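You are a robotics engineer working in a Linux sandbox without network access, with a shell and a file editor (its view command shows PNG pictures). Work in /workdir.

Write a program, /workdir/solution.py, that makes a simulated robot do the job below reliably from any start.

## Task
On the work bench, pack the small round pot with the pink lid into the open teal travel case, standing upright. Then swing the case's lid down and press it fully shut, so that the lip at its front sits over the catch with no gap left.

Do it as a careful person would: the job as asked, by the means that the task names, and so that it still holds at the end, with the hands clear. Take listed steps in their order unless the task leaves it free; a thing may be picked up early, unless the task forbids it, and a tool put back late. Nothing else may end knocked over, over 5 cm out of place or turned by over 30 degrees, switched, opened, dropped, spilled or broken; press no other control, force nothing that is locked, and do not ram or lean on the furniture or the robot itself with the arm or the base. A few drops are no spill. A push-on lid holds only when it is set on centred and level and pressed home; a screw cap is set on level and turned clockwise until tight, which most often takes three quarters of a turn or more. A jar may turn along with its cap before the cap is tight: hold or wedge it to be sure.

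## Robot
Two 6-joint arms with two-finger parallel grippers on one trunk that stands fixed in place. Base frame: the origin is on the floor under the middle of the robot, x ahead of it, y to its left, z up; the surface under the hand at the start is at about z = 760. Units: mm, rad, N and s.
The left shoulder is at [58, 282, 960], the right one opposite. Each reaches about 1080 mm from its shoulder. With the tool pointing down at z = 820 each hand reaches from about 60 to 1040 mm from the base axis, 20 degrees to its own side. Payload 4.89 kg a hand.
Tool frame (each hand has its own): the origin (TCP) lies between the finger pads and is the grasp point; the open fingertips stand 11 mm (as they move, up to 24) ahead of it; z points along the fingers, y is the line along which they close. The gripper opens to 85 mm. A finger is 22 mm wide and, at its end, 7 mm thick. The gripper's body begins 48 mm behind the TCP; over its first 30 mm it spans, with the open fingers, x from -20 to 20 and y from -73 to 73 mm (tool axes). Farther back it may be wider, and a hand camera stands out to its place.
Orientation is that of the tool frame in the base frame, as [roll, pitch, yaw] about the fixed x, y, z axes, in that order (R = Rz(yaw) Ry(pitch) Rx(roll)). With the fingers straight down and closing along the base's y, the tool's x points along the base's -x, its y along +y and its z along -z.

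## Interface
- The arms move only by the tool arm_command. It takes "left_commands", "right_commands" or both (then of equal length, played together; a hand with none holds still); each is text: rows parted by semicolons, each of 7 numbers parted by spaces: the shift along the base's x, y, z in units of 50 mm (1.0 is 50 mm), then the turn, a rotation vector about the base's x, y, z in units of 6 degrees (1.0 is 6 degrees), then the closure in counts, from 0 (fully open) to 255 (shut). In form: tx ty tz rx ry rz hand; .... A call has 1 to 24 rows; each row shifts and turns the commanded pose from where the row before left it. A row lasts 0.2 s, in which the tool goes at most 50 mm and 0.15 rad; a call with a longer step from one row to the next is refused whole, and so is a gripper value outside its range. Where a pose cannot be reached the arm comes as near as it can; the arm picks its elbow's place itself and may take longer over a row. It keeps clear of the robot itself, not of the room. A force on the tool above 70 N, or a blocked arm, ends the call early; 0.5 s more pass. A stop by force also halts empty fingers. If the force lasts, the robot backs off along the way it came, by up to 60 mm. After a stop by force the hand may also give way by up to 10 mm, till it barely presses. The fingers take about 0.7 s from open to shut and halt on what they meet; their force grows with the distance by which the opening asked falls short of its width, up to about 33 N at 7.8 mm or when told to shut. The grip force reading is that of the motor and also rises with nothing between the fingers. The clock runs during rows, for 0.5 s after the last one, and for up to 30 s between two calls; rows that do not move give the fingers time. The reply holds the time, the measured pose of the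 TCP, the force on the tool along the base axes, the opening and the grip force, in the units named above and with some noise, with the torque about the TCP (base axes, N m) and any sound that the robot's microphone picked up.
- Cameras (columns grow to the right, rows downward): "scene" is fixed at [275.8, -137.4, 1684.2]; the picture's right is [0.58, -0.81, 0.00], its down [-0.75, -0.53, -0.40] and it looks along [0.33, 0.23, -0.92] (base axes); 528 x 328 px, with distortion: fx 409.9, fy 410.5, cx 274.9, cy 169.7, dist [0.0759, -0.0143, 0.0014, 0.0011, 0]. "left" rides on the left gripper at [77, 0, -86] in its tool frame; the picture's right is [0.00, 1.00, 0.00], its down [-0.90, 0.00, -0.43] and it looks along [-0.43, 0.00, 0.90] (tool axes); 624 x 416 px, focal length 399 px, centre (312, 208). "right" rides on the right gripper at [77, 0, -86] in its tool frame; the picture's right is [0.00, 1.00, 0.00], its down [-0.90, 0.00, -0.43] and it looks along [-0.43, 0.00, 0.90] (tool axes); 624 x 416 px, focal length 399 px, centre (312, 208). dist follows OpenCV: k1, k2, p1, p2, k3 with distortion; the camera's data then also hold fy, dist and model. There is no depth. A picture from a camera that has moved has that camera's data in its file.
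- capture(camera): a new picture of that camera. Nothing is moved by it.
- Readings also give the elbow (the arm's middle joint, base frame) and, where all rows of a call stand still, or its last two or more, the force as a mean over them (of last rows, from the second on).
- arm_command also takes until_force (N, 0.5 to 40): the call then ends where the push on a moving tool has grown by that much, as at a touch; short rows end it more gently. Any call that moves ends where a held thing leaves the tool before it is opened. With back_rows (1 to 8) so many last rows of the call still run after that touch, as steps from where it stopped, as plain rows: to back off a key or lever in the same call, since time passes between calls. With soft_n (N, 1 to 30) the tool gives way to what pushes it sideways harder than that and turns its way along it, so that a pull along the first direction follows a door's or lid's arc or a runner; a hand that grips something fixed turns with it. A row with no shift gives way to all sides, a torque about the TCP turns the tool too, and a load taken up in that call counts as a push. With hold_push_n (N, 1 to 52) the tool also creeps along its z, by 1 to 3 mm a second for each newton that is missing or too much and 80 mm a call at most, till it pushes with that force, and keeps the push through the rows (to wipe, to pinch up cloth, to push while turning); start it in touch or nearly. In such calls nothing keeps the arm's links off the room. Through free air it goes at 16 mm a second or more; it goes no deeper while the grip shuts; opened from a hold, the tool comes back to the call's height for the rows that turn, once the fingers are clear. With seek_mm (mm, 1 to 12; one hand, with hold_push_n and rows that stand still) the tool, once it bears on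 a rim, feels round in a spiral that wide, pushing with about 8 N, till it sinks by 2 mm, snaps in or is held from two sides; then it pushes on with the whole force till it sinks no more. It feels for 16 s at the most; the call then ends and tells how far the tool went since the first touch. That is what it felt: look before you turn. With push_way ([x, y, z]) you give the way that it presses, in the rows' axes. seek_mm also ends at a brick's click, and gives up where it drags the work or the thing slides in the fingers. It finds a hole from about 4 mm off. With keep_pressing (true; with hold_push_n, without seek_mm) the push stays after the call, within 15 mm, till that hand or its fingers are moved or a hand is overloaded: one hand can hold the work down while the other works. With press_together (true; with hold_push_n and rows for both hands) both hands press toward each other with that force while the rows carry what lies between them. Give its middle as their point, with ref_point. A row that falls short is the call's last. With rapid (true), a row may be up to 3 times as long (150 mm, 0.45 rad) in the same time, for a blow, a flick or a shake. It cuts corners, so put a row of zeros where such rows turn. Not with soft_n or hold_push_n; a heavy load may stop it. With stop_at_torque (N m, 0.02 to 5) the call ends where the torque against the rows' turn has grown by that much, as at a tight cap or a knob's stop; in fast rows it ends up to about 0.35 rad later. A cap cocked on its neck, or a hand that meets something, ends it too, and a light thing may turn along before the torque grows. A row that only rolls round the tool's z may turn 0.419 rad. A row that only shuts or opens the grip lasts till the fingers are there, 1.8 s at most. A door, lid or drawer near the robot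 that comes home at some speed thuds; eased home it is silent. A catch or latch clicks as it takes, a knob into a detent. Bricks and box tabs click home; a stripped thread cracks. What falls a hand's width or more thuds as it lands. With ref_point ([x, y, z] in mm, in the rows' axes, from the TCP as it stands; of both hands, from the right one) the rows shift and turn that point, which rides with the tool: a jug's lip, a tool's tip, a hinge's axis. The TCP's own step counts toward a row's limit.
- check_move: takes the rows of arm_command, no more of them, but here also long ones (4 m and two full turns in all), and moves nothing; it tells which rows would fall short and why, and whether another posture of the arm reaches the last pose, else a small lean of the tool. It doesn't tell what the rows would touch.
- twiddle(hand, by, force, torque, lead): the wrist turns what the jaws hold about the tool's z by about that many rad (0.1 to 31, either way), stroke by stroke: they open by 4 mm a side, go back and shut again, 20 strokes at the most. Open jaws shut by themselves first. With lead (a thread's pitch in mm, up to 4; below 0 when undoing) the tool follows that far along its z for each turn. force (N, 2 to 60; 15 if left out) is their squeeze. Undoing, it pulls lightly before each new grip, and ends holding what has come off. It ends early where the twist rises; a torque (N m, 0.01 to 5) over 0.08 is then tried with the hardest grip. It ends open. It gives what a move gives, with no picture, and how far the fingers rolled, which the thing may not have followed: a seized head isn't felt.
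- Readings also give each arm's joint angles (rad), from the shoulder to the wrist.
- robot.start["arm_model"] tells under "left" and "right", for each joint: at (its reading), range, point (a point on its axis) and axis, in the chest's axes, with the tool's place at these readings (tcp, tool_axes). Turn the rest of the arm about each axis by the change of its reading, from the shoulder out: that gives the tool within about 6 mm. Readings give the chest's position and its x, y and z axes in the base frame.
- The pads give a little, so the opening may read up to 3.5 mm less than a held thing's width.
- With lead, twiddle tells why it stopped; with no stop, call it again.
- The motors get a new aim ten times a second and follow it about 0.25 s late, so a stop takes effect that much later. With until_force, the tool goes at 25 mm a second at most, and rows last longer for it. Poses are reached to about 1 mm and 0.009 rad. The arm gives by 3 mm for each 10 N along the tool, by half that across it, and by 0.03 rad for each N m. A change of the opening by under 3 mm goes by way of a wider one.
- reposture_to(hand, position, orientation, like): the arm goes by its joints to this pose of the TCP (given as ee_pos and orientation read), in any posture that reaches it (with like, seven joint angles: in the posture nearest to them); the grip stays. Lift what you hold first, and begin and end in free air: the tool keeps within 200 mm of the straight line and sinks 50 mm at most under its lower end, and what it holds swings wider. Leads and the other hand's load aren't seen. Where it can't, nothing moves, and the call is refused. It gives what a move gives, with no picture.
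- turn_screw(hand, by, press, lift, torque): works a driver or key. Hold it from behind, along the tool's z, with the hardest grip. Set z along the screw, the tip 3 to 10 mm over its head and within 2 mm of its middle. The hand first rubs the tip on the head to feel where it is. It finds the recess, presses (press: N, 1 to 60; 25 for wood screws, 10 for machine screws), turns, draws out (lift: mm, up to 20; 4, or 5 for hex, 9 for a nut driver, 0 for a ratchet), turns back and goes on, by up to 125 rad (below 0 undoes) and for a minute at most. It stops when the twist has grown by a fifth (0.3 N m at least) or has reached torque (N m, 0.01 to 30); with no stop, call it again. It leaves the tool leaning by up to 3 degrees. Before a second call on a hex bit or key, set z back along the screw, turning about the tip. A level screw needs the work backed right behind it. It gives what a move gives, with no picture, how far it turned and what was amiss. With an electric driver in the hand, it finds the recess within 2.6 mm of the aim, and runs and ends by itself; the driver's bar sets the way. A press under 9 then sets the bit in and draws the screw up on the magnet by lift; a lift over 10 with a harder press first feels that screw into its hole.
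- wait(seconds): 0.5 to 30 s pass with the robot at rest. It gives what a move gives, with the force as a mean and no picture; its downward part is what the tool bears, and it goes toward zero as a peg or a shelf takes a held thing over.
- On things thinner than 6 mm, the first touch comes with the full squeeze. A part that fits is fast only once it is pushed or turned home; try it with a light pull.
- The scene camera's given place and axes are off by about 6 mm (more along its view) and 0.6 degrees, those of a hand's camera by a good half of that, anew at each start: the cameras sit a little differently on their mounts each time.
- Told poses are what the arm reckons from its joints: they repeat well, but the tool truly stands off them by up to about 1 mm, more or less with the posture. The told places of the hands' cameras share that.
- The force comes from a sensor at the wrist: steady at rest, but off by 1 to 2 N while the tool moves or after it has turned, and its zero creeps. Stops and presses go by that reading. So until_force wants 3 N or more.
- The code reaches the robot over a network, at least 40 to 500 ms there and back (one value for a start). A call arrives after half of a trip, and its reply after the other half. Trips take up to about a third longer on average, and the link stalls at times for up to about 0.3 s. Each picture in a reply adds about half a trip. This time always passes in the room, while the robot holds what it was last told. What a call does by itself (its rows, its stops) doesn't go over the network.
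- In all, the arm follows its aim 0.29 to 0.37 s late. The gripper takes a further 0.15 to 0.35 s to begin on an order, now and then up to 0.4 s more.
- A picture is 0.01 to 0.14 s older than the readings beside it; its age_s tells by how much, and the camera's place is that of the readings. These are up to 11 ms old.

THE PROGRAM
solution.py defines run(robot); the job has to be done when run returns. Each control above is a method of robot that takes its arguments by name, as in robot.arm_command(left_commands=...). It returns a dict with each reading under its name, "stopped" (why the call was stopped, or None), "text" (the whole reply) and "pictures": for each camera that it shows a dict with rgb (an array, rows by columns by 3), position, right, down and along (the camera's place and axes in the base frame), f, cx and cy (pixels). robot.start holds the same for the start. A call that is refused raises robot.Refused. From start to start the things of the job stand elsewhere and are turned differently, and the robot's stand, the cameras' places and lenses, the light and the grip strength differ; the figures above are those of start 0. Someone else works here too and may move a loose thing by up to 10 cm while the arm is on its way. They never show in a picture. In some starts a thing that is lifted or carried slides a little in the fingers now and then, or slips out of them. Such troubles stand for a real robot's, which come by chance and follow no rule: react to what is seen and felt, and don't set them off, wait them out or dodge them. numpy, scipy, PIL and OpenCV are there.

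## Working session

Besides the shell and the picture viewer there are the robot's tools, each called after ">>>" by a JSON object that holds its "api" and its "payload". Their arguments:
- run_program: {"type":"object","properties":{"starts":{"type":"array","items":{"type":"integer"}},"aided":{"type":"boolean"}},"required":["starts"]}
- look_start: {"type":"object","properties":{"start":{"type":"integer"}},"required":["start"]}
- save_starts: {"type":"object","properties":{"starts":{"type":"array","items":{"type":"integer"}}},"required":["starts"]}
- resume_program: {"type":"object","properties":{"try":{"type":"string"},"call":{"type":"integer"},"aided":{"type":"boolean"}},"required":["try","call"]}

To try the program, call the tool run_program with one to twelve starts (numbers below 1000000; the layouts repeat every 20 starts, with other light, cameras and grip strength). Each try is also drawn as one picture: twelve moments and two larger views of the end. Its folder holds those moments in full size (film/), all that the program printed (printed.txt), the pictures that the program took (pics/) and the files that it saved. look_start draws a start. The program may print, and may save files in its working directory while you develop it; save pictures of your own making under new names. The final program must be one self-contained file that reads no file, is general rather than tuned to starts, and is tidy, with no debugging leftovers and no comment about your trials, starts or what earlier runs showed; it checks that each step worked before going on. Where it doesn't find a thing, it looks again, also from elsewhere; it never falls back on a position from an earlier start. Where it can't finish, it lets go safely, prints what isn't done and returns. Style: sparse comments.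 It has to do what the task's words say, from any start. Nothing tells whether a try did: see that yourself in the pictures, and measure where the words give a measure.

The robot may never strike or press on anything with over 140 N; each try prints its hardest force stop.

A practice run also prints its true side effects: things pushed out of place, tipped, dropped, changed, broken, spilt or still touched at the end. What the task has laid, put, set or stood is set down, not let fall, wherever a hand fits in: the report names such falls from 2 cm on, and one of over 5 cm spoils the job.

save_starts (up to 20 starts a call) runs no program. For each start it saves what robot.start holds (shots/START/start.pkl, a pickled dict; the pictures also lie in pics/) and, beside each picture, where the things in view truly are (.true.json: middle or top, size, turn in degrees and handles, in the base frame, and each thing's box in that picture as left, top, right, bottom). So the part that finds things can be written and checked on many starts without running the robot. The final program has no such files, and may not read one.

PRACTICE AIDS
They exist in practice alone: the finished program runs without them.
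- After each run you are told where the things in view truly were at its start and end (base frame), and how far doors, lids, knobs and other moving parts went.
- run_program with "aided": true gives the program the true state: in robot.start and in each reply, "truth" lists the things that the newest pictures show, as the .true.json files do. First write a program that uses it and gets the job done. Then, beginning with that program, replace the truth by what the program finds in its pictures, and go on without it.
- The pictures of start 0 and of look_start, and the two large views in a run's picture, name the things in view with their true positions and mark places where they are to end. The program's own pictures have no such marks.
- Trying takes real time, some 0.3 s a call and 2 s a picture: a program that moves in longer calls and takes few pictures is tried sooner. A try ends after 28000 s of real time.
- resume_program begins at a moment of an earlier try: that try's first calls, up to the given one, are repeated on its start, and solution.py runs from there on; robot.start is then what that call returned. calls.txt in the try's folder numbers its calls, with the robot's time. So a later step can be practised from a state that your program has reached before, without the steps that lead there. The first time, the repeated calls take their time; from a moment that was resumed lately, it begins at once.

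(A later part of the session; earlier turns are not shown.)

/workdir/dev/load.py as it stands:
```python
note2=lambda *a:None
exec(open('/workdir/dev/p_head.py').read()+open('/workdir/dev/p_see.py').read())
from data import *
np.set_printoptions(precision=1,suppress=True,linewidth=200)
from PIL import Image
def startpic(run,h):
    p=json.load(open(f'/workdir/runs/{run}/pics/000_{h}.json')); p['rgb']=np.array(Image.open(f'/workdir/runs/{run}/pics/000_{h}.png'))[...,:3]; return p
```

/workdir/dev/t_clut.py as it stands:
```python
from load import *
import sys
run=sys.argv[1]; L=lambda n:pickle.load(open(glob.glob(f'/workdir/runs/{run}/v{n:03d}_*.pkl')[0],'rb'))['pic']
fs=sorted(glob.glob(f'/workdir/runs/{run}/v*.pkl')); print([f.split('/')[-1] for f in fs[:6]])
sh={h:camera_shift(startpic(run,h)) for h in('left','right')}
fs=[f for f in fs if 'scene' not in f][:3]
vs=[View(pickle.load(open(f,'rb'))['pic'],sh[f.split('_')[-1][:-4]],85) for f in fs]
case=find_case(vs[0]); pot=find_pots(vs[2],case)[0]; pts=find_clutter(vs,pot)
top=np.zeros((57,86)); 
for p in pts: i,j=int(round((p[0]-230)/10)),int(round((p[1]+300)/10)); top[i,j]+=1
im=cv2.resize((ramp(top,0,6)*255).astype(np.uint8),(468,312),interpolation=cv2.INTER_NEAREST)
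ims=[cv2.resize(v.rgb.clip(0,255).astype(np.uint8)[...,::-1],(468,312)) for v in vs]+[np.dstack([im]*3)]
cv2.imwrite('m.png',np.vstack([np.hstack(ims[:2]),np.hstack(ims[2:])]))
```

>>> {"api": "run_program", "payload": {"starts": [140,136], "aided": true}}

```text
start 140: the program ran to its end; ended at 117 s after 66 calls; force stops 0; side effects: none; picture: runs/015_start140/film.png
truly, at the start (base frame, mm): pink-lidded travel pot middle [531.0, 150.0, 777.0], turned 180.0 degrees; case top [591.0, -20.0, 764.0], turned 180.0 degrees; travel case lid middle [591.0, -107.0, 872.0], turned to 108.0 degrees (shut 0.0, open 108.0); large white pump head middle [632.0, 210.0, 992.0], slid to -0.0 (shut 0.0, open 14.0); travel case snap lip middle [591.0, -122.0, 935.0], slid to -0.0 (shut 0.0, open 2.0); large white pump top middle [635.0, 205.0, 869.0], turned -146.0 degrees; large white-topped pump bottle middle [635.0, 205.0, 858.0], turned -146.0 degrees; white spray button middle [620.0, 350.0, 871.0], slid to -0.0 (shut 0.0, open 5.0); clear spray cover middle [620.0, 350.0, 867.0], turned 165.0 degrees; white spray top middle [620.0, 350.0, 813.0], turned 165.0 degrees; pink pot lid middle [531.0, 150.0, 791.0], turned 180.0 degrees; blue cleaning cloth middle [642.0, -262.0, 763.0], its own corners [[538.0, -164.0, 763.0], [542.0, -361.0, 763.0], [741.0, -357.0, 763.0], [736.0, -160.0, 764.0]], 100% lying open; small orange pump middle [625.0, 435.0, 871.0], slid to -0.0 (shut 0.0, open 6.0); travel case middle [591.0, -20.0, 784.0], turned 180.0 degrees; small white-topped spray bottle middle [620.0, 350.0, 805.0], turned 165.0 degrees; orange pump top middle [620.0, 435.0, 812.0], turned 4.0 degrees
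truly, at the end (base frame, mm): pink-lidded travel pot middle [590.0, -23.0, 781.0], turned 90.0 degrees; travel case lid middle [591.0, -19.0, 810.0], turned to -0.0 degrees (shut 0.0, open 108.0); large white pump head middle [632.0, 210.0, 992.0], slid to -0.0 (shut 0.0, open 14.0); white spray button middle [620.0, 350.0, 871.0], slid to -0.0 (shut 0.0, open 5.0); clear spray cover middle [620.0, 350.0, 867.0], turned 165.0 degrees; small orange pump middle [625.0, 435.0, 871.0], slid to -0.0 (shut 0.0, open 6.0); large white pump top middle [635.0, 205.0, 869.0], turned -146.0 degrees; white spray top middle [620.0, 350.0, 813.0], turned 165.0 degrees; orange pump top middle [620.0, 435.0, 812.0], turned 4.0 degrees; pink spray button middle [620.0, 520.0, 871.0], slid to -0.0 (shut 0.0, open 5.0); clear spray cover middle [620.0, 520.0, 867.0], turned -170.0 degrees; pink spray top middle [620.0, 520.0, 813.0], turned -170.0 degrees; small white-topped spray bottle middle [620.0, 350.0, 805.0], turned 165.0 degrees; small orange-topped lotion bottle middle [620.0, 435.0, 805.0], turned 4.0 degrees; large white-topped pump bottle middle [635.0, 205.0, 858.0], turned -146.0 degrees; small pink-topped spray bottle middle [620.0, 520.0, 805.0], turned -170.0 degrees
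truly, parts that move: travel case lid turns from 0 (shut) to 108 (open) degrees: 108 at the start, -0 to 108 on the way, -0 at the end; large white pump head slides from 0 (shut) to 14 (open) mm: -0 at the start, -0 to -0 on the way, -0 at the end; travel case snap lip slides from 0 (shut) to 2 (open) mm: -0 at the start, -0 to 0.4 on the way, 0.4 at the end; white spray button slides from 0 (shut) to 5 (open) mm: -0 at the start, -0 to -0 on the way, -0 at the end; small orange pump slides from 0 (shut) to 6 (open) mm: -0 at the start, -0 to -0 on the way, -0 at the end; pink spray button slides from 0 (shut) to 5 (open) mm: -0 at the start, -0 to -0 on the way, -0 at the end

start 136: the program ran to its end; ended at 120 s after 66 calls; force stops 0; side effects: none; picture: runs/015_start136/film.png
truly, at the start (base frame, mm): pink-lidded travel pot middle [463.0, 100.0, 777.0], turned 180.0 degrees; case top [504.0, -58.0, 764.0], turned 177.0 degrees; travel case lid middle [499.0, -145.0, 872.0], turned to 108.0 degrees (shut 0.0, open 108.0); large white pump head middle [582.0, 160.0, 992.0], slid to -0.0 (shut 0.0, open 14.0); large white pump top middle [585.0, 155.0, 869.0], turned -146.0 degrees; white spray button middle [570.0, 300.0, 871.0], slid to -0.0 (shut 0.0, open 5.0); clear spray cover middle [570.0, 300.0, 867.0], turned 165.0 degrees; white spray top middle [570.0, 300.0, 813.0], turned 165.0 degrees; large white-topped pump bottle middle [585.0, 155.0, 858.0], turned -146.0 degrees; small orange pump middle [575.0, 385.0, 871.0], slid to -0.0 (shut 0.0, open 6.0); orange pump top middle [570.0, 385.0, 812.0], turned 4.0 degrees; small white-topped spray bottle middle [570.0, 300.0, 805.0], turned 165.0 degrees; travel case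 snap lip middle [498.0, -159.0, 935.0], slid to -0.0 (shut 0.0, open 2.0); pink spray button middle [570.0, 470.0, 871.0], slid to -0.0 (shut 0.0, open 5.0); clear spray cover middle [570.0, 470.0, 867.0], turned -170.0 degrees; blue cleaning cloth middle [592.0, -312.0, 763.0], its own corners [[488.0, -214.0, 763.0], [492.0, -411.0, 763.0], [691.0, -407.0, 763.0], [686.0, -210.0, 764.0]], 100% lying open
truly, at the end (base frame, mm): pink-lidded travel pot middle [503.0, -57.0, 781.0], turned 87.0 degrees; travel case lid middle [504.0, -57.0, 810.0], turned to -0.0 degrees (shut 0.0, open 108.0); small orange pump middle [575.0, 385.0, 871.0], slid to -0.0 (shut 0.0, open 6.0); large white pump head middle [582.0, 160.0, 992.0], slid to -0.0 (shut 0.0, open 14.0); white spray button middle [570.0, 300.0, 871.0], slid to -0.0 (shut 0.0, open 5.0); clear spray cover middle [570.0, 300.0, 867.0], turned 165.0 degrees; orange pump top middle [570.0, 385.0, 812.0], turned 4.0 degrees; white spray top middle [570.0, 300.0, 813.0], turned 165.0 degrees; large white pump top middle [585.0, 155.0, 869.0], turned -146.0 degrees; small orange-topped lotion bottle middle [570.0, 385.0, 805.0], turned 4.0 degrees; small white-topped spray bottle middle [570.0, 300.0, 805.0], turned 165.0 degrees; small pink-topped spray bottle middle [570.0, 470.0, 805.0], turned -170.0 degrees; large white-topped pump bottle middle [585.0, 155.0, 858.0], turned -146.0 degrees; blue cleaning cloth middle [592.0, -312.0, 763.0], its own corners [[488.0, -214.0, 763.0], [492.0, -411.0, 763.0], [691.0, -407.0, 763.0], [686.0, -210.0, 764.0]], 100% lying open; blue spray button middle [720.0, 590.0, 871.0], slid to -0.0 (shut 0.0, open 5.0); clear spray cover middle [720.0, 590.0, 867.0], turned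 180.0 degrees
truly, parts that move: travel case lid turns from 0 (shut) to 108 (open) degrees: 108 at the start, -0 to 108 on the way, -0 at the end; large white pump head slides from 0 (shut) to 14 (open) mm: -0 at the start, -0 to -0 on the way, -0 at the end; white spray button slides from 0 (shut) to 5 (open) mm: -0 at the start, -0 to -0 on the way, -0 at the end; small orange pump slides from 0 (shut) to 6 (open) mm: -0 at the start, -0 to -0 on the way, -0 at the end; travel case snap lip slides from 0 (shut) to 2 (open) mm: -0 at the start, -0 to 0.3 on the way, 0.3 at the end; pink spray button slides from 0 (shut) to 5 (open) mm: -0 at the start, -0 to -0 on the way, -0 at the end; blue spray button slides from 0 (shut) to 5 (open) mm: -0 at the start, -0 to -0 on the way, -0 at the end
```

```bash
cd /workdir; for r in 015_start140 015_start136; do grep -E '# (grasp|carry|swing|touch|down)' runs/$r/log.txt; grep -E 'w4[0-9]' runs/$r/log.txt | head -1 | cut -c1-80; done; cd dev; python3 t_clut.py 015_start140; grep -n -i -E 'lip' ../runs/015_start140/calls.txt | head -3; tail -3 ../runs/015_start140/calls.txt | cut -c1-200
```

```text
      # grasp (0.00, 0.00, 0) (69, 98, 70, 17, 0, 3, 21, 19, 17, 0, 0, 0, 4, 0, 4, 0, 0, 3, 21, 19, 17)
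      # carry (0, 1, 20, 2, 3, 22, 4, 5, 24, 8, 9, 28, 16, 17, 36)
      # down (808.70, 792.10, 792.10)
      # swing -68 (15, 14, 0, 29)
      # touch (836.30, 836.30, 836.40)
18 [27.6] l [530.7, 149.3, 788.1] F[0.7, -0.6, -0.6] w43.9 | pot [531.0, 149.0, 
      # grasp (0.00, 0.00, 0) (59, 68, 43, 0, 0, 0, 0, 0, 0, 0, 0, 0, 0, 0, 0, 0, 0, 0, 0, 0, 0)
      # carry (0, 1, 20, 2, 3, 22, 4, 5, 24, 8, 9, 28, 16, 17, 36)
      # down (808.00, 792.40, 792.40)
      # swing -68 (8, 9, 0, 29)
      # touch (836.20, 836.00, 835.80)
18 [28.2] l [461.3, 100.2, 788.4] F[-0.6, -0.1, -0.1] w43.9
['v002_scene.pkl', 'v004_right.pkl', 'v005_scene.pkl', 'v007_left.pkl', 'v009_left.pkl', 'v012_left.pkl']
64 113.1 s arm_command
65 113.3 s capture
66 116.9 s arm_command
```

View /workdir/dev/m.png

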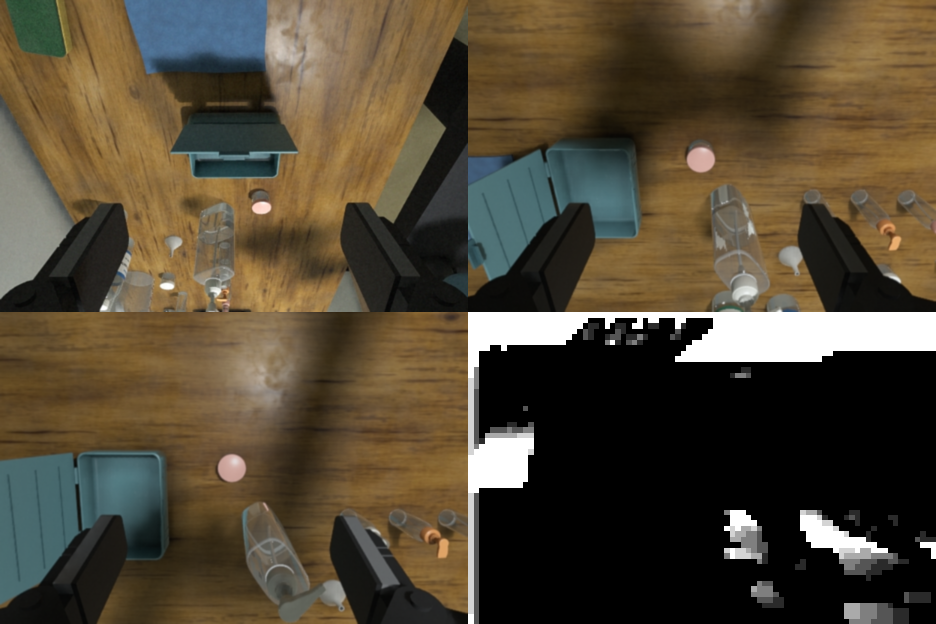

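```bash
cd /workdir/dev; cat build.sh; cat p_head.py; cat p_see.py
```

```text
#!/bin/bash
cd /workdir/dev
if [ "$1" = final ]; then cat p_head.py p_see.py p_job.py | grep -v '^ *note(' > ../solution.py; else cat p_head.py p_see.py p_job.py p_dev.py > ../solution.py; fi
python3 -c "import ast;ast.parse(open('/workdir/solution.py').read())"; wc -l ../solution.py
"""Pack the pink-lidded pot into the teal travel case and shut the case."""
from itertools import product

import cv2
import numpy as np
from scipy import ndimage
from scipy.optimize import least_squares, minimize
from scipy.spatial import ConvexHull
from scipy.spatial.transform import Rotation

BENCH = 760.0
UP = np.array([0.0, 0.0, 1.0])
DOWN = np.diag([-1.0, 1.0, -1.0])

# Case frame: origin on the bench under its middle, x along the hinge, y to the catch.
CASE_X, CASE_Y, CASE_H, CASE_WALL, CASE_FLOOR = 85.5, 63.0, 48.0, 3.0, 4.0
HINGE = np.array([0.0, -65.0, 49.0])
LID_LENGTH, LID_INNER, LID_OUTER, LID_OPEN = 128.0, -0.7, 2.8, np.radians(108)
POT_R, POT_H, POT_LID_H = 22.0, 36.0, 10.0

GRIP_H = 28.0
CARRY, TRAVEL = BENCH + GRIP_H + CASE_H + 20, BENCH + 320
GRASP_WIDTH, RELEASE_WIDTH, LID_GAP = 66.0, 58.0, 34.0
TIP_OVER = np.radians(62)
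OPEN_WIDTH = 85.3
CAMERA_AT = np.array([77.0, 0.0, -86.0])
CAMERA_AXES = np.array([[0, 1, 0], [-0.9027, 0, -0.4303], [-0.4303, 0, 0.9027]])


class Unfinished(Exception):
    pass


def turn(axis, angle):
    return Rotation.from_rotvec(np.asarray(axis, float) * angle).as_matrix()


def ramp(value, low, high):
    return np.clip((value - low) / (high - low), 0, 1)


def heading(angle):
    return np.array([np.cos(angle), np.sin(angle), 0.0])


def level(point, height):
    return np.array([point[0], point[1], height], float)


def square(size):
    return np.ones((size, size), np.uint8)


def cylinder(start, end, radius):
    axis = (end - start) / np.linalg.norm(end - start)
    across = np.cross(axis, [1, 0, 0] if abs(axis[0]) < 0.7 else [0, 1, 0])
    across /= np.linalg.norm(across)
    angles = np.linspace(0, 2 * np.pi, 24, endpoint=False)[:, None]
    ring = radius * (np.cos(angles) * across + np.sin(angles) * np.cross(axis, across))
    return np.vstack([start + ring, end + ring])


def box(xs, ys, zs):
    return np.array([[x, y, z] for x in xs for y in ys for z in zs], float)


def fingertip(width):
    """How far the fingertips stand ahead of the TCP at this opening."""
    return np.sqrt(57.5 ** 2 - (width / 2 - 5.7) ** 2) - 33.0


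def finger_parts(width):
    """The fingers as convex parts in the tool frame."""
    tip, half = fingertip(width), width / 2
    parts = []
    for side in (-1, 1):
        parts.append(box((-11, 11), (side * half, side * (half + 8)), (tip, tip - 38)))
        parts.append(np.vstack([box((-8, 8), (side * (half + 12),), (tip - 9,)),
                                box((-14, 14), (side * half, side * (half + 31)), (tip - 42, tip - 58))]))
        parts.append(np.vstack([box((-19, 19), (side * half, side * (half + 31)), (tip - 46,)),
                                box((-19, 19), (0, side * 67), (-75,))]))
    return parts



def hand_parts(width):
    """Fingers, body, wrist, camera and the box opposite to it."""
    return finger_parts(width) + [cylinder(-75 * UP, -190 * UP, 40), cylinder(-190 * UP, -300 * UP, 55),
                                  box((35, 104), (-25, 25), (-72, -135)), box((-60, -35), (-20, 20), (-100, -155))]


def hand_axes(yaw, lean=0.0, pitch=0.0):
    """Fingers down and closing along y; pitch raises the camera's side, lean moves the wrist to +y."""
    return turn(UP, yaw) @ turn([1, 0, 0], -lean) @ DOWN @ turn([0, 1, 0], pitch)

# ---------------------------------------------------------------- seeing

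class View:
    """A picture with its camera, and colour maps balanced against the bench's wood."""

    def __init__(self, picture, shift=(0, 0, 0), width=None):
        self.axes = np.array([picture["right"], picture["down"], picture["along"]], float)
        self.eye = np.asarray(picture["position"], float) + np.asarray(shift) @ self.axes
        self.focal = np.array([picture["f"], picture.get("fy", picture["f"])], float)
        self.centre = np.array([picture["cx"], picture["cy"]], float) - 0.5
        self.dist = np.asarray(picture.get("dist", np.zeros(5)), float)
        self.rgb = cv2.GaussianBlur(np.asarray(picture["rgb"], np.float32), (0, 0), 0.8) + 4
        red = np.log(self.rgb[..., 0] / self.rgb[..., 1])
        blue = np.log(self.rgb[..., 2] / self.rgb[..., 1])
        wood = (red > 0.1) & (blue < -0.35) & (self.rgb[..., 1] > 40)
        if wood.mean() > 0.03:
            red += np.clip(0.29 - np.median(red[wood]), -0.12, 0.12)
            blue += np.clip(-0.60 - np.median(blue[wood]), -0.12, 0.12)
        self.red, self.blue = red, blue
        lit = ramp(self.rgb.max(axis=2), 11, 18)
        self.wood = ramp(red, 0.02, 0.12) * ramp(-blue, 0.25, 0.38)
        self.teal = lit * ramp(-red, 0.02, 0.16) * ramp(-blue, -0.15, -0.08) * ramp(blue, -0.27, -0.17)
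        self.cloth = lit * ramp(-red, 0.05, 0.15) * ramp(blue, 0.08, 0.15)
        self.pink = lit * ramp(red, 0.04, 0.12) * ramp(red + blue, -0.06, 0.06)
        self.glare = ramp(self.rgb[..., 0], 225, 245) * ramp(blue, -0.25, -0.15)
        self.hidden = np.zeros(red.shape, np.uint8)
        if width is not None:
            tool = self.axes.T @ CAMERA_AXES
            tcp = np.asarray(picture["position"], float) - tool @ CAMERA_AT
            self.hidden = cv2.dilate(self.draw([tcp + p @ tool.T for p in finger_parts(width)]), square(9))

    def project(self, points):
        local = (np.asarray(points, float) - self.eye) @ self.axes.T
        flat = local[..., :2] / np.maximum(local[..., 2:], 1.0)
        x, y = np.moveaxis(np.clip(flat, -20, 20), -1, 0)
        k1, k2, p1, p2, k3 = self.dist
        r = np.minimum(x * x + y * y, 1.5)
        gain = 1 + r * (k1 + r * (k2 + r * k3))
        return self.centre + self.focal * np.stack([x * gain + 2 * p1 * x * y + p2 * (r + 2 * x * x),
                                                    y * gain + 2 * p2 * x * y + p1 * (r + 2 * y * y)], -1)

    def on_plane(self, pixel, height):
        flat = (np.asarray(pixel, float) - self.centre) / self.focal
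        ray = np.append(cv2.undistortPoints(flat.reshape(1, 1, 2), np.eye(3), self.dist).ravel(), 1) @ self.axes
        return self.eye + ray * (height - self.eye[2]) / min(ray[2], -1e-3)

    def mm_per_pixel(self, point):
        return abs((point - self.eye) @ self.axes[2]) / self.focal[0]

    def draw(self, parts):
        mask = np.zeros(self.red.shape, np.uint8)
        for part in parts:
            hull = cv2.convexHull(np.round(self.project(part) * 8).astype(np.int32))
            cv2.fillConvexPoly(mask, hull, 1, shift=3)
        return mask


def sample(image, pixels, outside=0.0):
    return ndimage.map_coordinates(image, [pixels[..., 1], pixels[..., 0]], output=np.float32,
                                   order=1, cval=outside)


def camera_shift(picture):
    """Where a hand camera truly sits, in its own axes, from the outline of the open fingers."""
    half = OPEN_WIDTH / 2
    edges = [((10.3, half + 1.5, 11.2), (10.3, half + 6.5, 11.2), (0, -1), 6),
             ((7, half, 11.2), (-7, half, 11.2), (-1, 0), 10),
             ((-11, half, 5), (-11, half, -12), (-1, 0), 10),
             ((11, half + 7.5, 9), (11, half + 7.5, 3), (1, 0), 4)]
    focal, centre = picture["f"], np.array([picture["cx"], picture["cy"]]) - 0.5
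    points, normals = [], []
    for side in (-1, 1):
        for a, b, outward, count in edges:
            line = (np.linspace(a, b, count) * [1, side, 1] - CAMERA_AT) @ CAMERA_AXES.T
            along = line[-1, :2] / line[-1, 2] - line[0, :2] / line[0, 2]
            normal = np.array([along[1], -along[0]]) / np.linalg.norm(along)
            points.append(line)
            normals += [normal * np.sign(normal @ (np.array(outward) * [side, 1]))] * count
    points, normals = np.vstack(points), np.array(normals)
    red = np.sqrt(np.asarray(picture["rgb"], np.float32)[..., 0] + 4)
    green = np.sqrt(np.asarray(picture["rgb"], np.float32)[..., 1] + 4)
    light = cv2.GaussianBlur(np.maximum(red, green), (0, 0), 1.0)

    def contrast(shifts, reach):
        local = points - np.asarray(shifts)[..., None, :]
        pixels = centre + focal * local[..., :2] / local[..., 2:]
        step = sample(light, pixels + reach * normals) - sample(light, pixels - reach * normals)
        return np.tanh(step / 3).mean(axis=-1)

    span = np.arange(-13, 13.1, 0.65)
    shifts = box(span, span, np.arange(-15, 15.1, 2.5))
    best = shifts[np.argmax(contrast(shifts, 2.5))]
    best = minimize(lambda s: -contrast(s, 1.5), best, method="Nelder-Mead",
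                    options={"initial_simplex": best + np.vstack([np.zeros(3), np.eye(3)]), "xatol": 0.02}).x
    return best + [0, 0.85, 0] if contrast(best, 1.5) > 0.35 else np.zeros(3)


def outline(view, parts, spacing, lowest):
    """Points on the outline of the parts: weights over their corners, and outward normals."""
    corners = np.vstack(parts)
    starts = np.cumsum([0] + [len(part) for part in parts])
    weights, normals = [], []
    for part, start in zip(parts, starts):
        flat = np.clip(view.project(part), -1500, 1500).astype(np.float32)
        hull = cv2.convexHull(flat, returnPoints=False).ravel()
        left = spacing / 2
        for a, b in zip(hull, np.roll(hull, -1)):
            along = flat[b] - flat[a]
            length = np.linalg.norm(along)
            while left < length:
                row = np.zeros(len(corners))
                row[[start + a, start + b]] = 1 - left / length, left / length
                weights.append(row)
                normals.append(np.array([along[1], -along[0]]) / length)
                left += spacing
            left -= length
    weights, normals = np.reshape(weights, (-1, len(corners))), np.reshape(normals, (-1, 2))
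    points = weights @ corners
    pixels, drawn = view.project(points), view.draw(parts)
    keep = points[:, 2] >= lowest
    for out in (2.5, 2.5 + 5 / view.mm_per_pixel(corners.mean(axis=0))):
        keep &= sample(drawn, pixels + out * normals) < 0.5
    return weights[keep], normals[keep]


def fit_outline(view, colour, shape, guess, units, reach, hidden, lowest=-np.inf):
    """Fit shape(pose) to the edge of a colour map, allowing for the swelling that blur gives.
    Gives the pose, the share of the outline in view, and the share of that which lies on an edge."""
    start = state = np.append(guess, 0.0)
    stiffness = np.append(0.05 * np.asarray(units), 1.0)
    body = shape(guess)[0]
    scale = view.mm_per_pixel(body.mean(axis=0))
    spacing = max(1.5, np.linalg.norm(np.ptp(body, axis=0)) / scale / 50)
    fine = max(1.5, 1.2 / scale)
    for radius in np.geomspace(max(reach / scale, 3 * fine), 2.5 * fine, 5):
        parts = shape(state[:-1])
        weights, normals = outline(view, parts, spacing, lowest)
        pixels = view.project(weights @ np.vstack(parts))
        steps = np.linspace(-radius, radius, 41)
        line = pixels[:, None] + steps[:, None] * normals[:, None]
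        drop = sample(colour, line - fine * normals[:, None]) - sample(colour, line + fine * normals[:, None])
        drop[sample(hidden, line + fine * normals[:, None], 1) + sample(hidden, line, 1) > 0.1] = 0
        found = drop.max(axis=1) > 0.45
        if found.sum() < 12:
            return state[:-1], 0.0, 0.0
        peak = np.argmax(drop * (1 - 0.4 * np.abs(steps) / radius), axis=1)
        near = np.maximum(drop - 0.2, 0) * (np.abs(steps - steps[peak, None]) <= 2 * fine + radius / 20)
        edge = pixels + normals * (near @ steps / np.maximum(near.sum(axis=1), 1e-6))[:, None]

        def misfit(s):
            placed = view.project(weights @ np.vstack(shape(s[:-1])))
            return ((placed - edge) * normals).sum(axis=1) + fine * 1.3 * np.tanh(s[-1] / 2)

        state = least_squares(lambda s: np.append(misfit(s)[found], stiffness * (s - start)), state,
                              loss="cauchy", f_scale=radius / 4, x_scale="jac", max_nfev=12).x
    visible = sample(hidden, pixels + 2.5 * fine * normals, 1) + sample(hidden, pixels, 1) < 0.1
    on_edge = found & (np.abs(misfit(state)) < fine)
    return state[:-1], float(visible.mean()), float(on_edge[visible].sum() / max(visible.sum(), 1))


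def slide(view, layers, point, reach):
    """Slide masks over their evidence maps. Gives the best sum and where it puts the point."""
    x, y, w, h = cv2.boundingRect(np.maximum.reduce([mask for mask, _ in layers]))
    if min(w, h) < 4:
        return 0.0, point
    stride = 1 + max(w, h) // 120
    margin = int(min(150, reach / view.mm_per_pixel(point)) / stride)

    def crop(image, border):
        to_image = np.array([[stride, 0, x - border * stride], [0, stride, y - border * stride]], float)
        size = (w // stride + 2 * border, h // stride + 2 * border)
        return cv2.warpAffine(image.astype(np.float32), to_image, size,
                              flags=cv2.INTER_NEAREST | cv2.WARP_INVERSE_MAP)

    match = sum(cv2.matchTemplate(crop(evidence, margin), crop(mask, 0), cv2.TM_CCORR)
                for mask, evidence in layers)
    _, score, _, place = cv2.minMaxLoc(match)
    return score * stride ** 2, view.on_plane(view.project(point) + stride * (np.array(place) - margin), point[2])


def patches(view, mask, height, most):
    """The largest patches of a mask: where each lies at that height, and its area in square mm."""
    _, _, stats, centres = cv2.connectedComponentsWithStats(mask.astype(np.uint8))
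    for label in 1 + np.argsort(-stats[1:, cv2.CC_STAT_AREA])[:most]:
        spot = view.on_plane(centres[label], height)
        yield spot, stats[label, cv2.CC_STAT_AREA] * view.mm_per_pixel(spot) ** 2


class Case:
    def __init__(self, x, y, yaw, lid):
        self.pose = np.array([x, y, yaw, lid], float)
        self.yaw, self.lid = yaw, lid
        self.middle = np.array([x, y, BENCH])
        self.axes = np.array([[np.cos(yaw), -np.sin(yaw), 0], [np.sin(yaw), np.cos(yaw), 0], [0, 0, 1]])

    def at(self, points):
        return self.middle + np.asarray(points, float) @ self.axes.T

    def on_lid(self, points):
        cos, sin = np.cos(self.lid), np.sin(self.lid)
        return self.at(HINGE + np.asarray(points, float) @ [[1, 0, 0], [0, cos, sin], [0, -sin, cos]])

    def covers(self, point):
        return bool(np.all(np.abs((point - self.middle) @ self.axes)[:2] < [CASE_X, CASE_Y]))

    def floor_at(self, point):
        return BENCH + CASE_FLOOR * self.covers(point)

    def distance(self, other):
        return np.linalg.norm(self.parts()[0] - other.parts()[0], axis=1).max()

    def parts(self):
        """Body, lid and tab."""
        arc = np.linspace(0, np.pi / 2, 4)
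        corner = np.c_[CASE_X - 13 * (1 - np.cos(arc)), CASE_Y - 13 * (1 - np.sin(arc))]
        body = [[sx * x, sy * y, z] for x, y in corner for sx in (-1, 1) for sy in (-1, 1) for z in (1, CASE_H)]
        lid = box((-CASE_X, CASE_X), (2.5, LID_LENGTH), (LID_INNER, LID_OUTER))
        tab = box((-20, 20), (LID_LENGTH, LID_LENGTH + 11), (0, LID_OUTER))
        return [self.at(body), self.on_lid(lid), self.on_lid(tab)]

    def shell(self):
        """Points on the walls and the lid."""
        xs, ys = np.linspace(-CASE_X, CASE_X, 22), np.linspace(-CASE_Y, CASE_Y, 16)
        zs = np.linspace(8, CASE_H, 6)
        walls = np.vstack([box(xs, ys[[0, -1]], zs), box(xs[[0, -1]], ys, zs)])
        return np.vstack([self.at(walls), self.on_lid(box(xs, np.linspace(0, LID_LENGTH + 11, 18), [0]))])


def find_case(view, lids=(LID_OPEN,)):
    """The case that best explains a teal patch, or None."""
    clear = 1.0 - view.hidden
    evidence = (view.teal - view.wood - view.cloth) * clear
    other = cv2.erode((view.teal + view.wood + view.cloth < 0.3).astype(np.uint8), square(5))
    hidden = view.hidden | cv2.dilate(other, square(7))
    teal = cv2.morphologyEx((view.teal * clear > 0.5).astype(np.uint8), cv2.MORPH_CLOSE, square(7))
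    best, best_score = None, 0.0
    for spot, area in patches(view, teal, BENCH + CASE_H, 3):
        if area < 6000:
            continue
        guesses = []
        for lid, yaw in product(lids, np.radians(np.arange(-84, 85, 12))):
            rim = spot
            for _ in range(2):
                score, rim = slide(view, [(view.draw(Case(*rim[:2], yaw, lid).parts()), evidence)], rim, 70)
            guesses.append((score, *rim[:2], yaw, lid))
        for _, *guess in sorted(guesses, reverse=True)[:2]:
            pose, seen, fitting = fit_outline(view, view.teal, lambda p: Case(*p).parts(), guess,
                                              [1, 1, 100, 100], 18, hidden, BENCH + CASE_H - 8)
            inside = (view.draw(Case(*pose).parts()) > 0) & (hidden == 0)
            if seen > 0.5 and fitting > 0.55 and view.teal[inside].mean() > 0.6 and seen * fitting > best_score:
                best, best_score = Case(*pose), seen * fitting
    return best


class Pot:
    """The pot's middle, and its axis from the foot to the lid."""

    def __init__(self, middle, axis):
        self.middle, self.axis = middle, axis
        self.upright, self.lying = axis[2] > 0.9, abs(axis[2]) < 0.1

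    def parts(self):
        """Lid and body."""
        top, foot = self.middle + self.axis * POT_H / 2, self.middle - self.axis * POT_H / 2
        neck = top - self.axis * POT_LID_H
        return [cylinder(neck, top, POT_R), cylinder(foot, neck, POT_R - 0.5)]

    def masks(self, view):
        """Where the lid shows plainly, where through the clear body, and where the body alone shows."""
        lid, body = (view.draw([part]) for part in self.parts())
        behind = lid & body if (view.eye - self.middle) @ self.axis < 0 else np.zeros_like(lid)
        return lid - behind, behind, body & (1 - lid)


def find_pots(view, case):
    """Pots, standing, lying or upside down, that explain a pink patch; the likeliest first."""
    clear = 1.0 - view.hidden
    pink = np.maximum(view.pink, view.glare)
    ground = np.maximum(view.wood, view.teal)
    evidence = [(share * (2 * pink - share) + 0.6 * (1 - 2 * ground)) * clear for share in (0.95, 0.5, 0)]
    axes = [UP, -UP] + [heading(angle) for angle in np.radians(np.arange(0, 360, 15))]
    solid = cv2.morphologyEx((pink * clear > 0.5).astype(np.uint8), cv2.MORPH_OPEN, square(3))
    found = []
    for spot, area in patches(view, solid, BENCH + POT_R, 10):
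        if not 200 < area < 4000:
            continue
        guesses = []
        for axis in axes:
            pot = Pot(level(spot, case.floor_at(spot) + (POT_H / 2 if axis[2] else POT_R)), axis)
            for _ in range(2):
                score, middle = slide(view, list(zip(pot.masks(view), evidence)), pot.middle, 25)
                pot = Pot(middle, axis)
            guesses.append((score, pot))
        score, pot = max(guesses, key=lambda guess: guess[0])
        plain, behind, body = pot.masks(view)
        lid = (plain | behind) > 0
        if lid.any():
            fit = score / (lid.sum() + body.sum())
            pinkness = np.mean(view.red[lid] + view.blue[lid] / 2)
            if fit > 0.4 and pinkness > 0.025:
                found.append((fit * min(pinkness, 0.1), pot))
    return [pot for _, pot in sorted(found, key=lambda item: -item[0])]


def find_clutter(views, pot=None):
    """Points where something taller than the case may stand: no view shows them, or those below, to be empty."""
    heights = BENCH + np.arange(55, 260, 15)
    points = box(np.arange(230, 800, 10), np.arange(-300, 560, 10), heights).reshape(-1, len(heights), 3)
    unseen = np.ones(points.shape[:2], bool)
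    for view in views:
        known = (view.wood + view.teal + view.cloth > 0.5).astype(np.uint8)
        if pot is not None:
            known |= cv2.dilate(view.draw(pot.parts()), square(9))
        known = cv2.morphologyEx(known, cv2.MORPH_CLOSE, square(5)) & (1 - view.hidden)
        unseen &= sample(cv2.erode(known, square(5)), view.project(points)) < 0.5
    return points[np.logical_and.accumulate(unseen, axis=1)]
```

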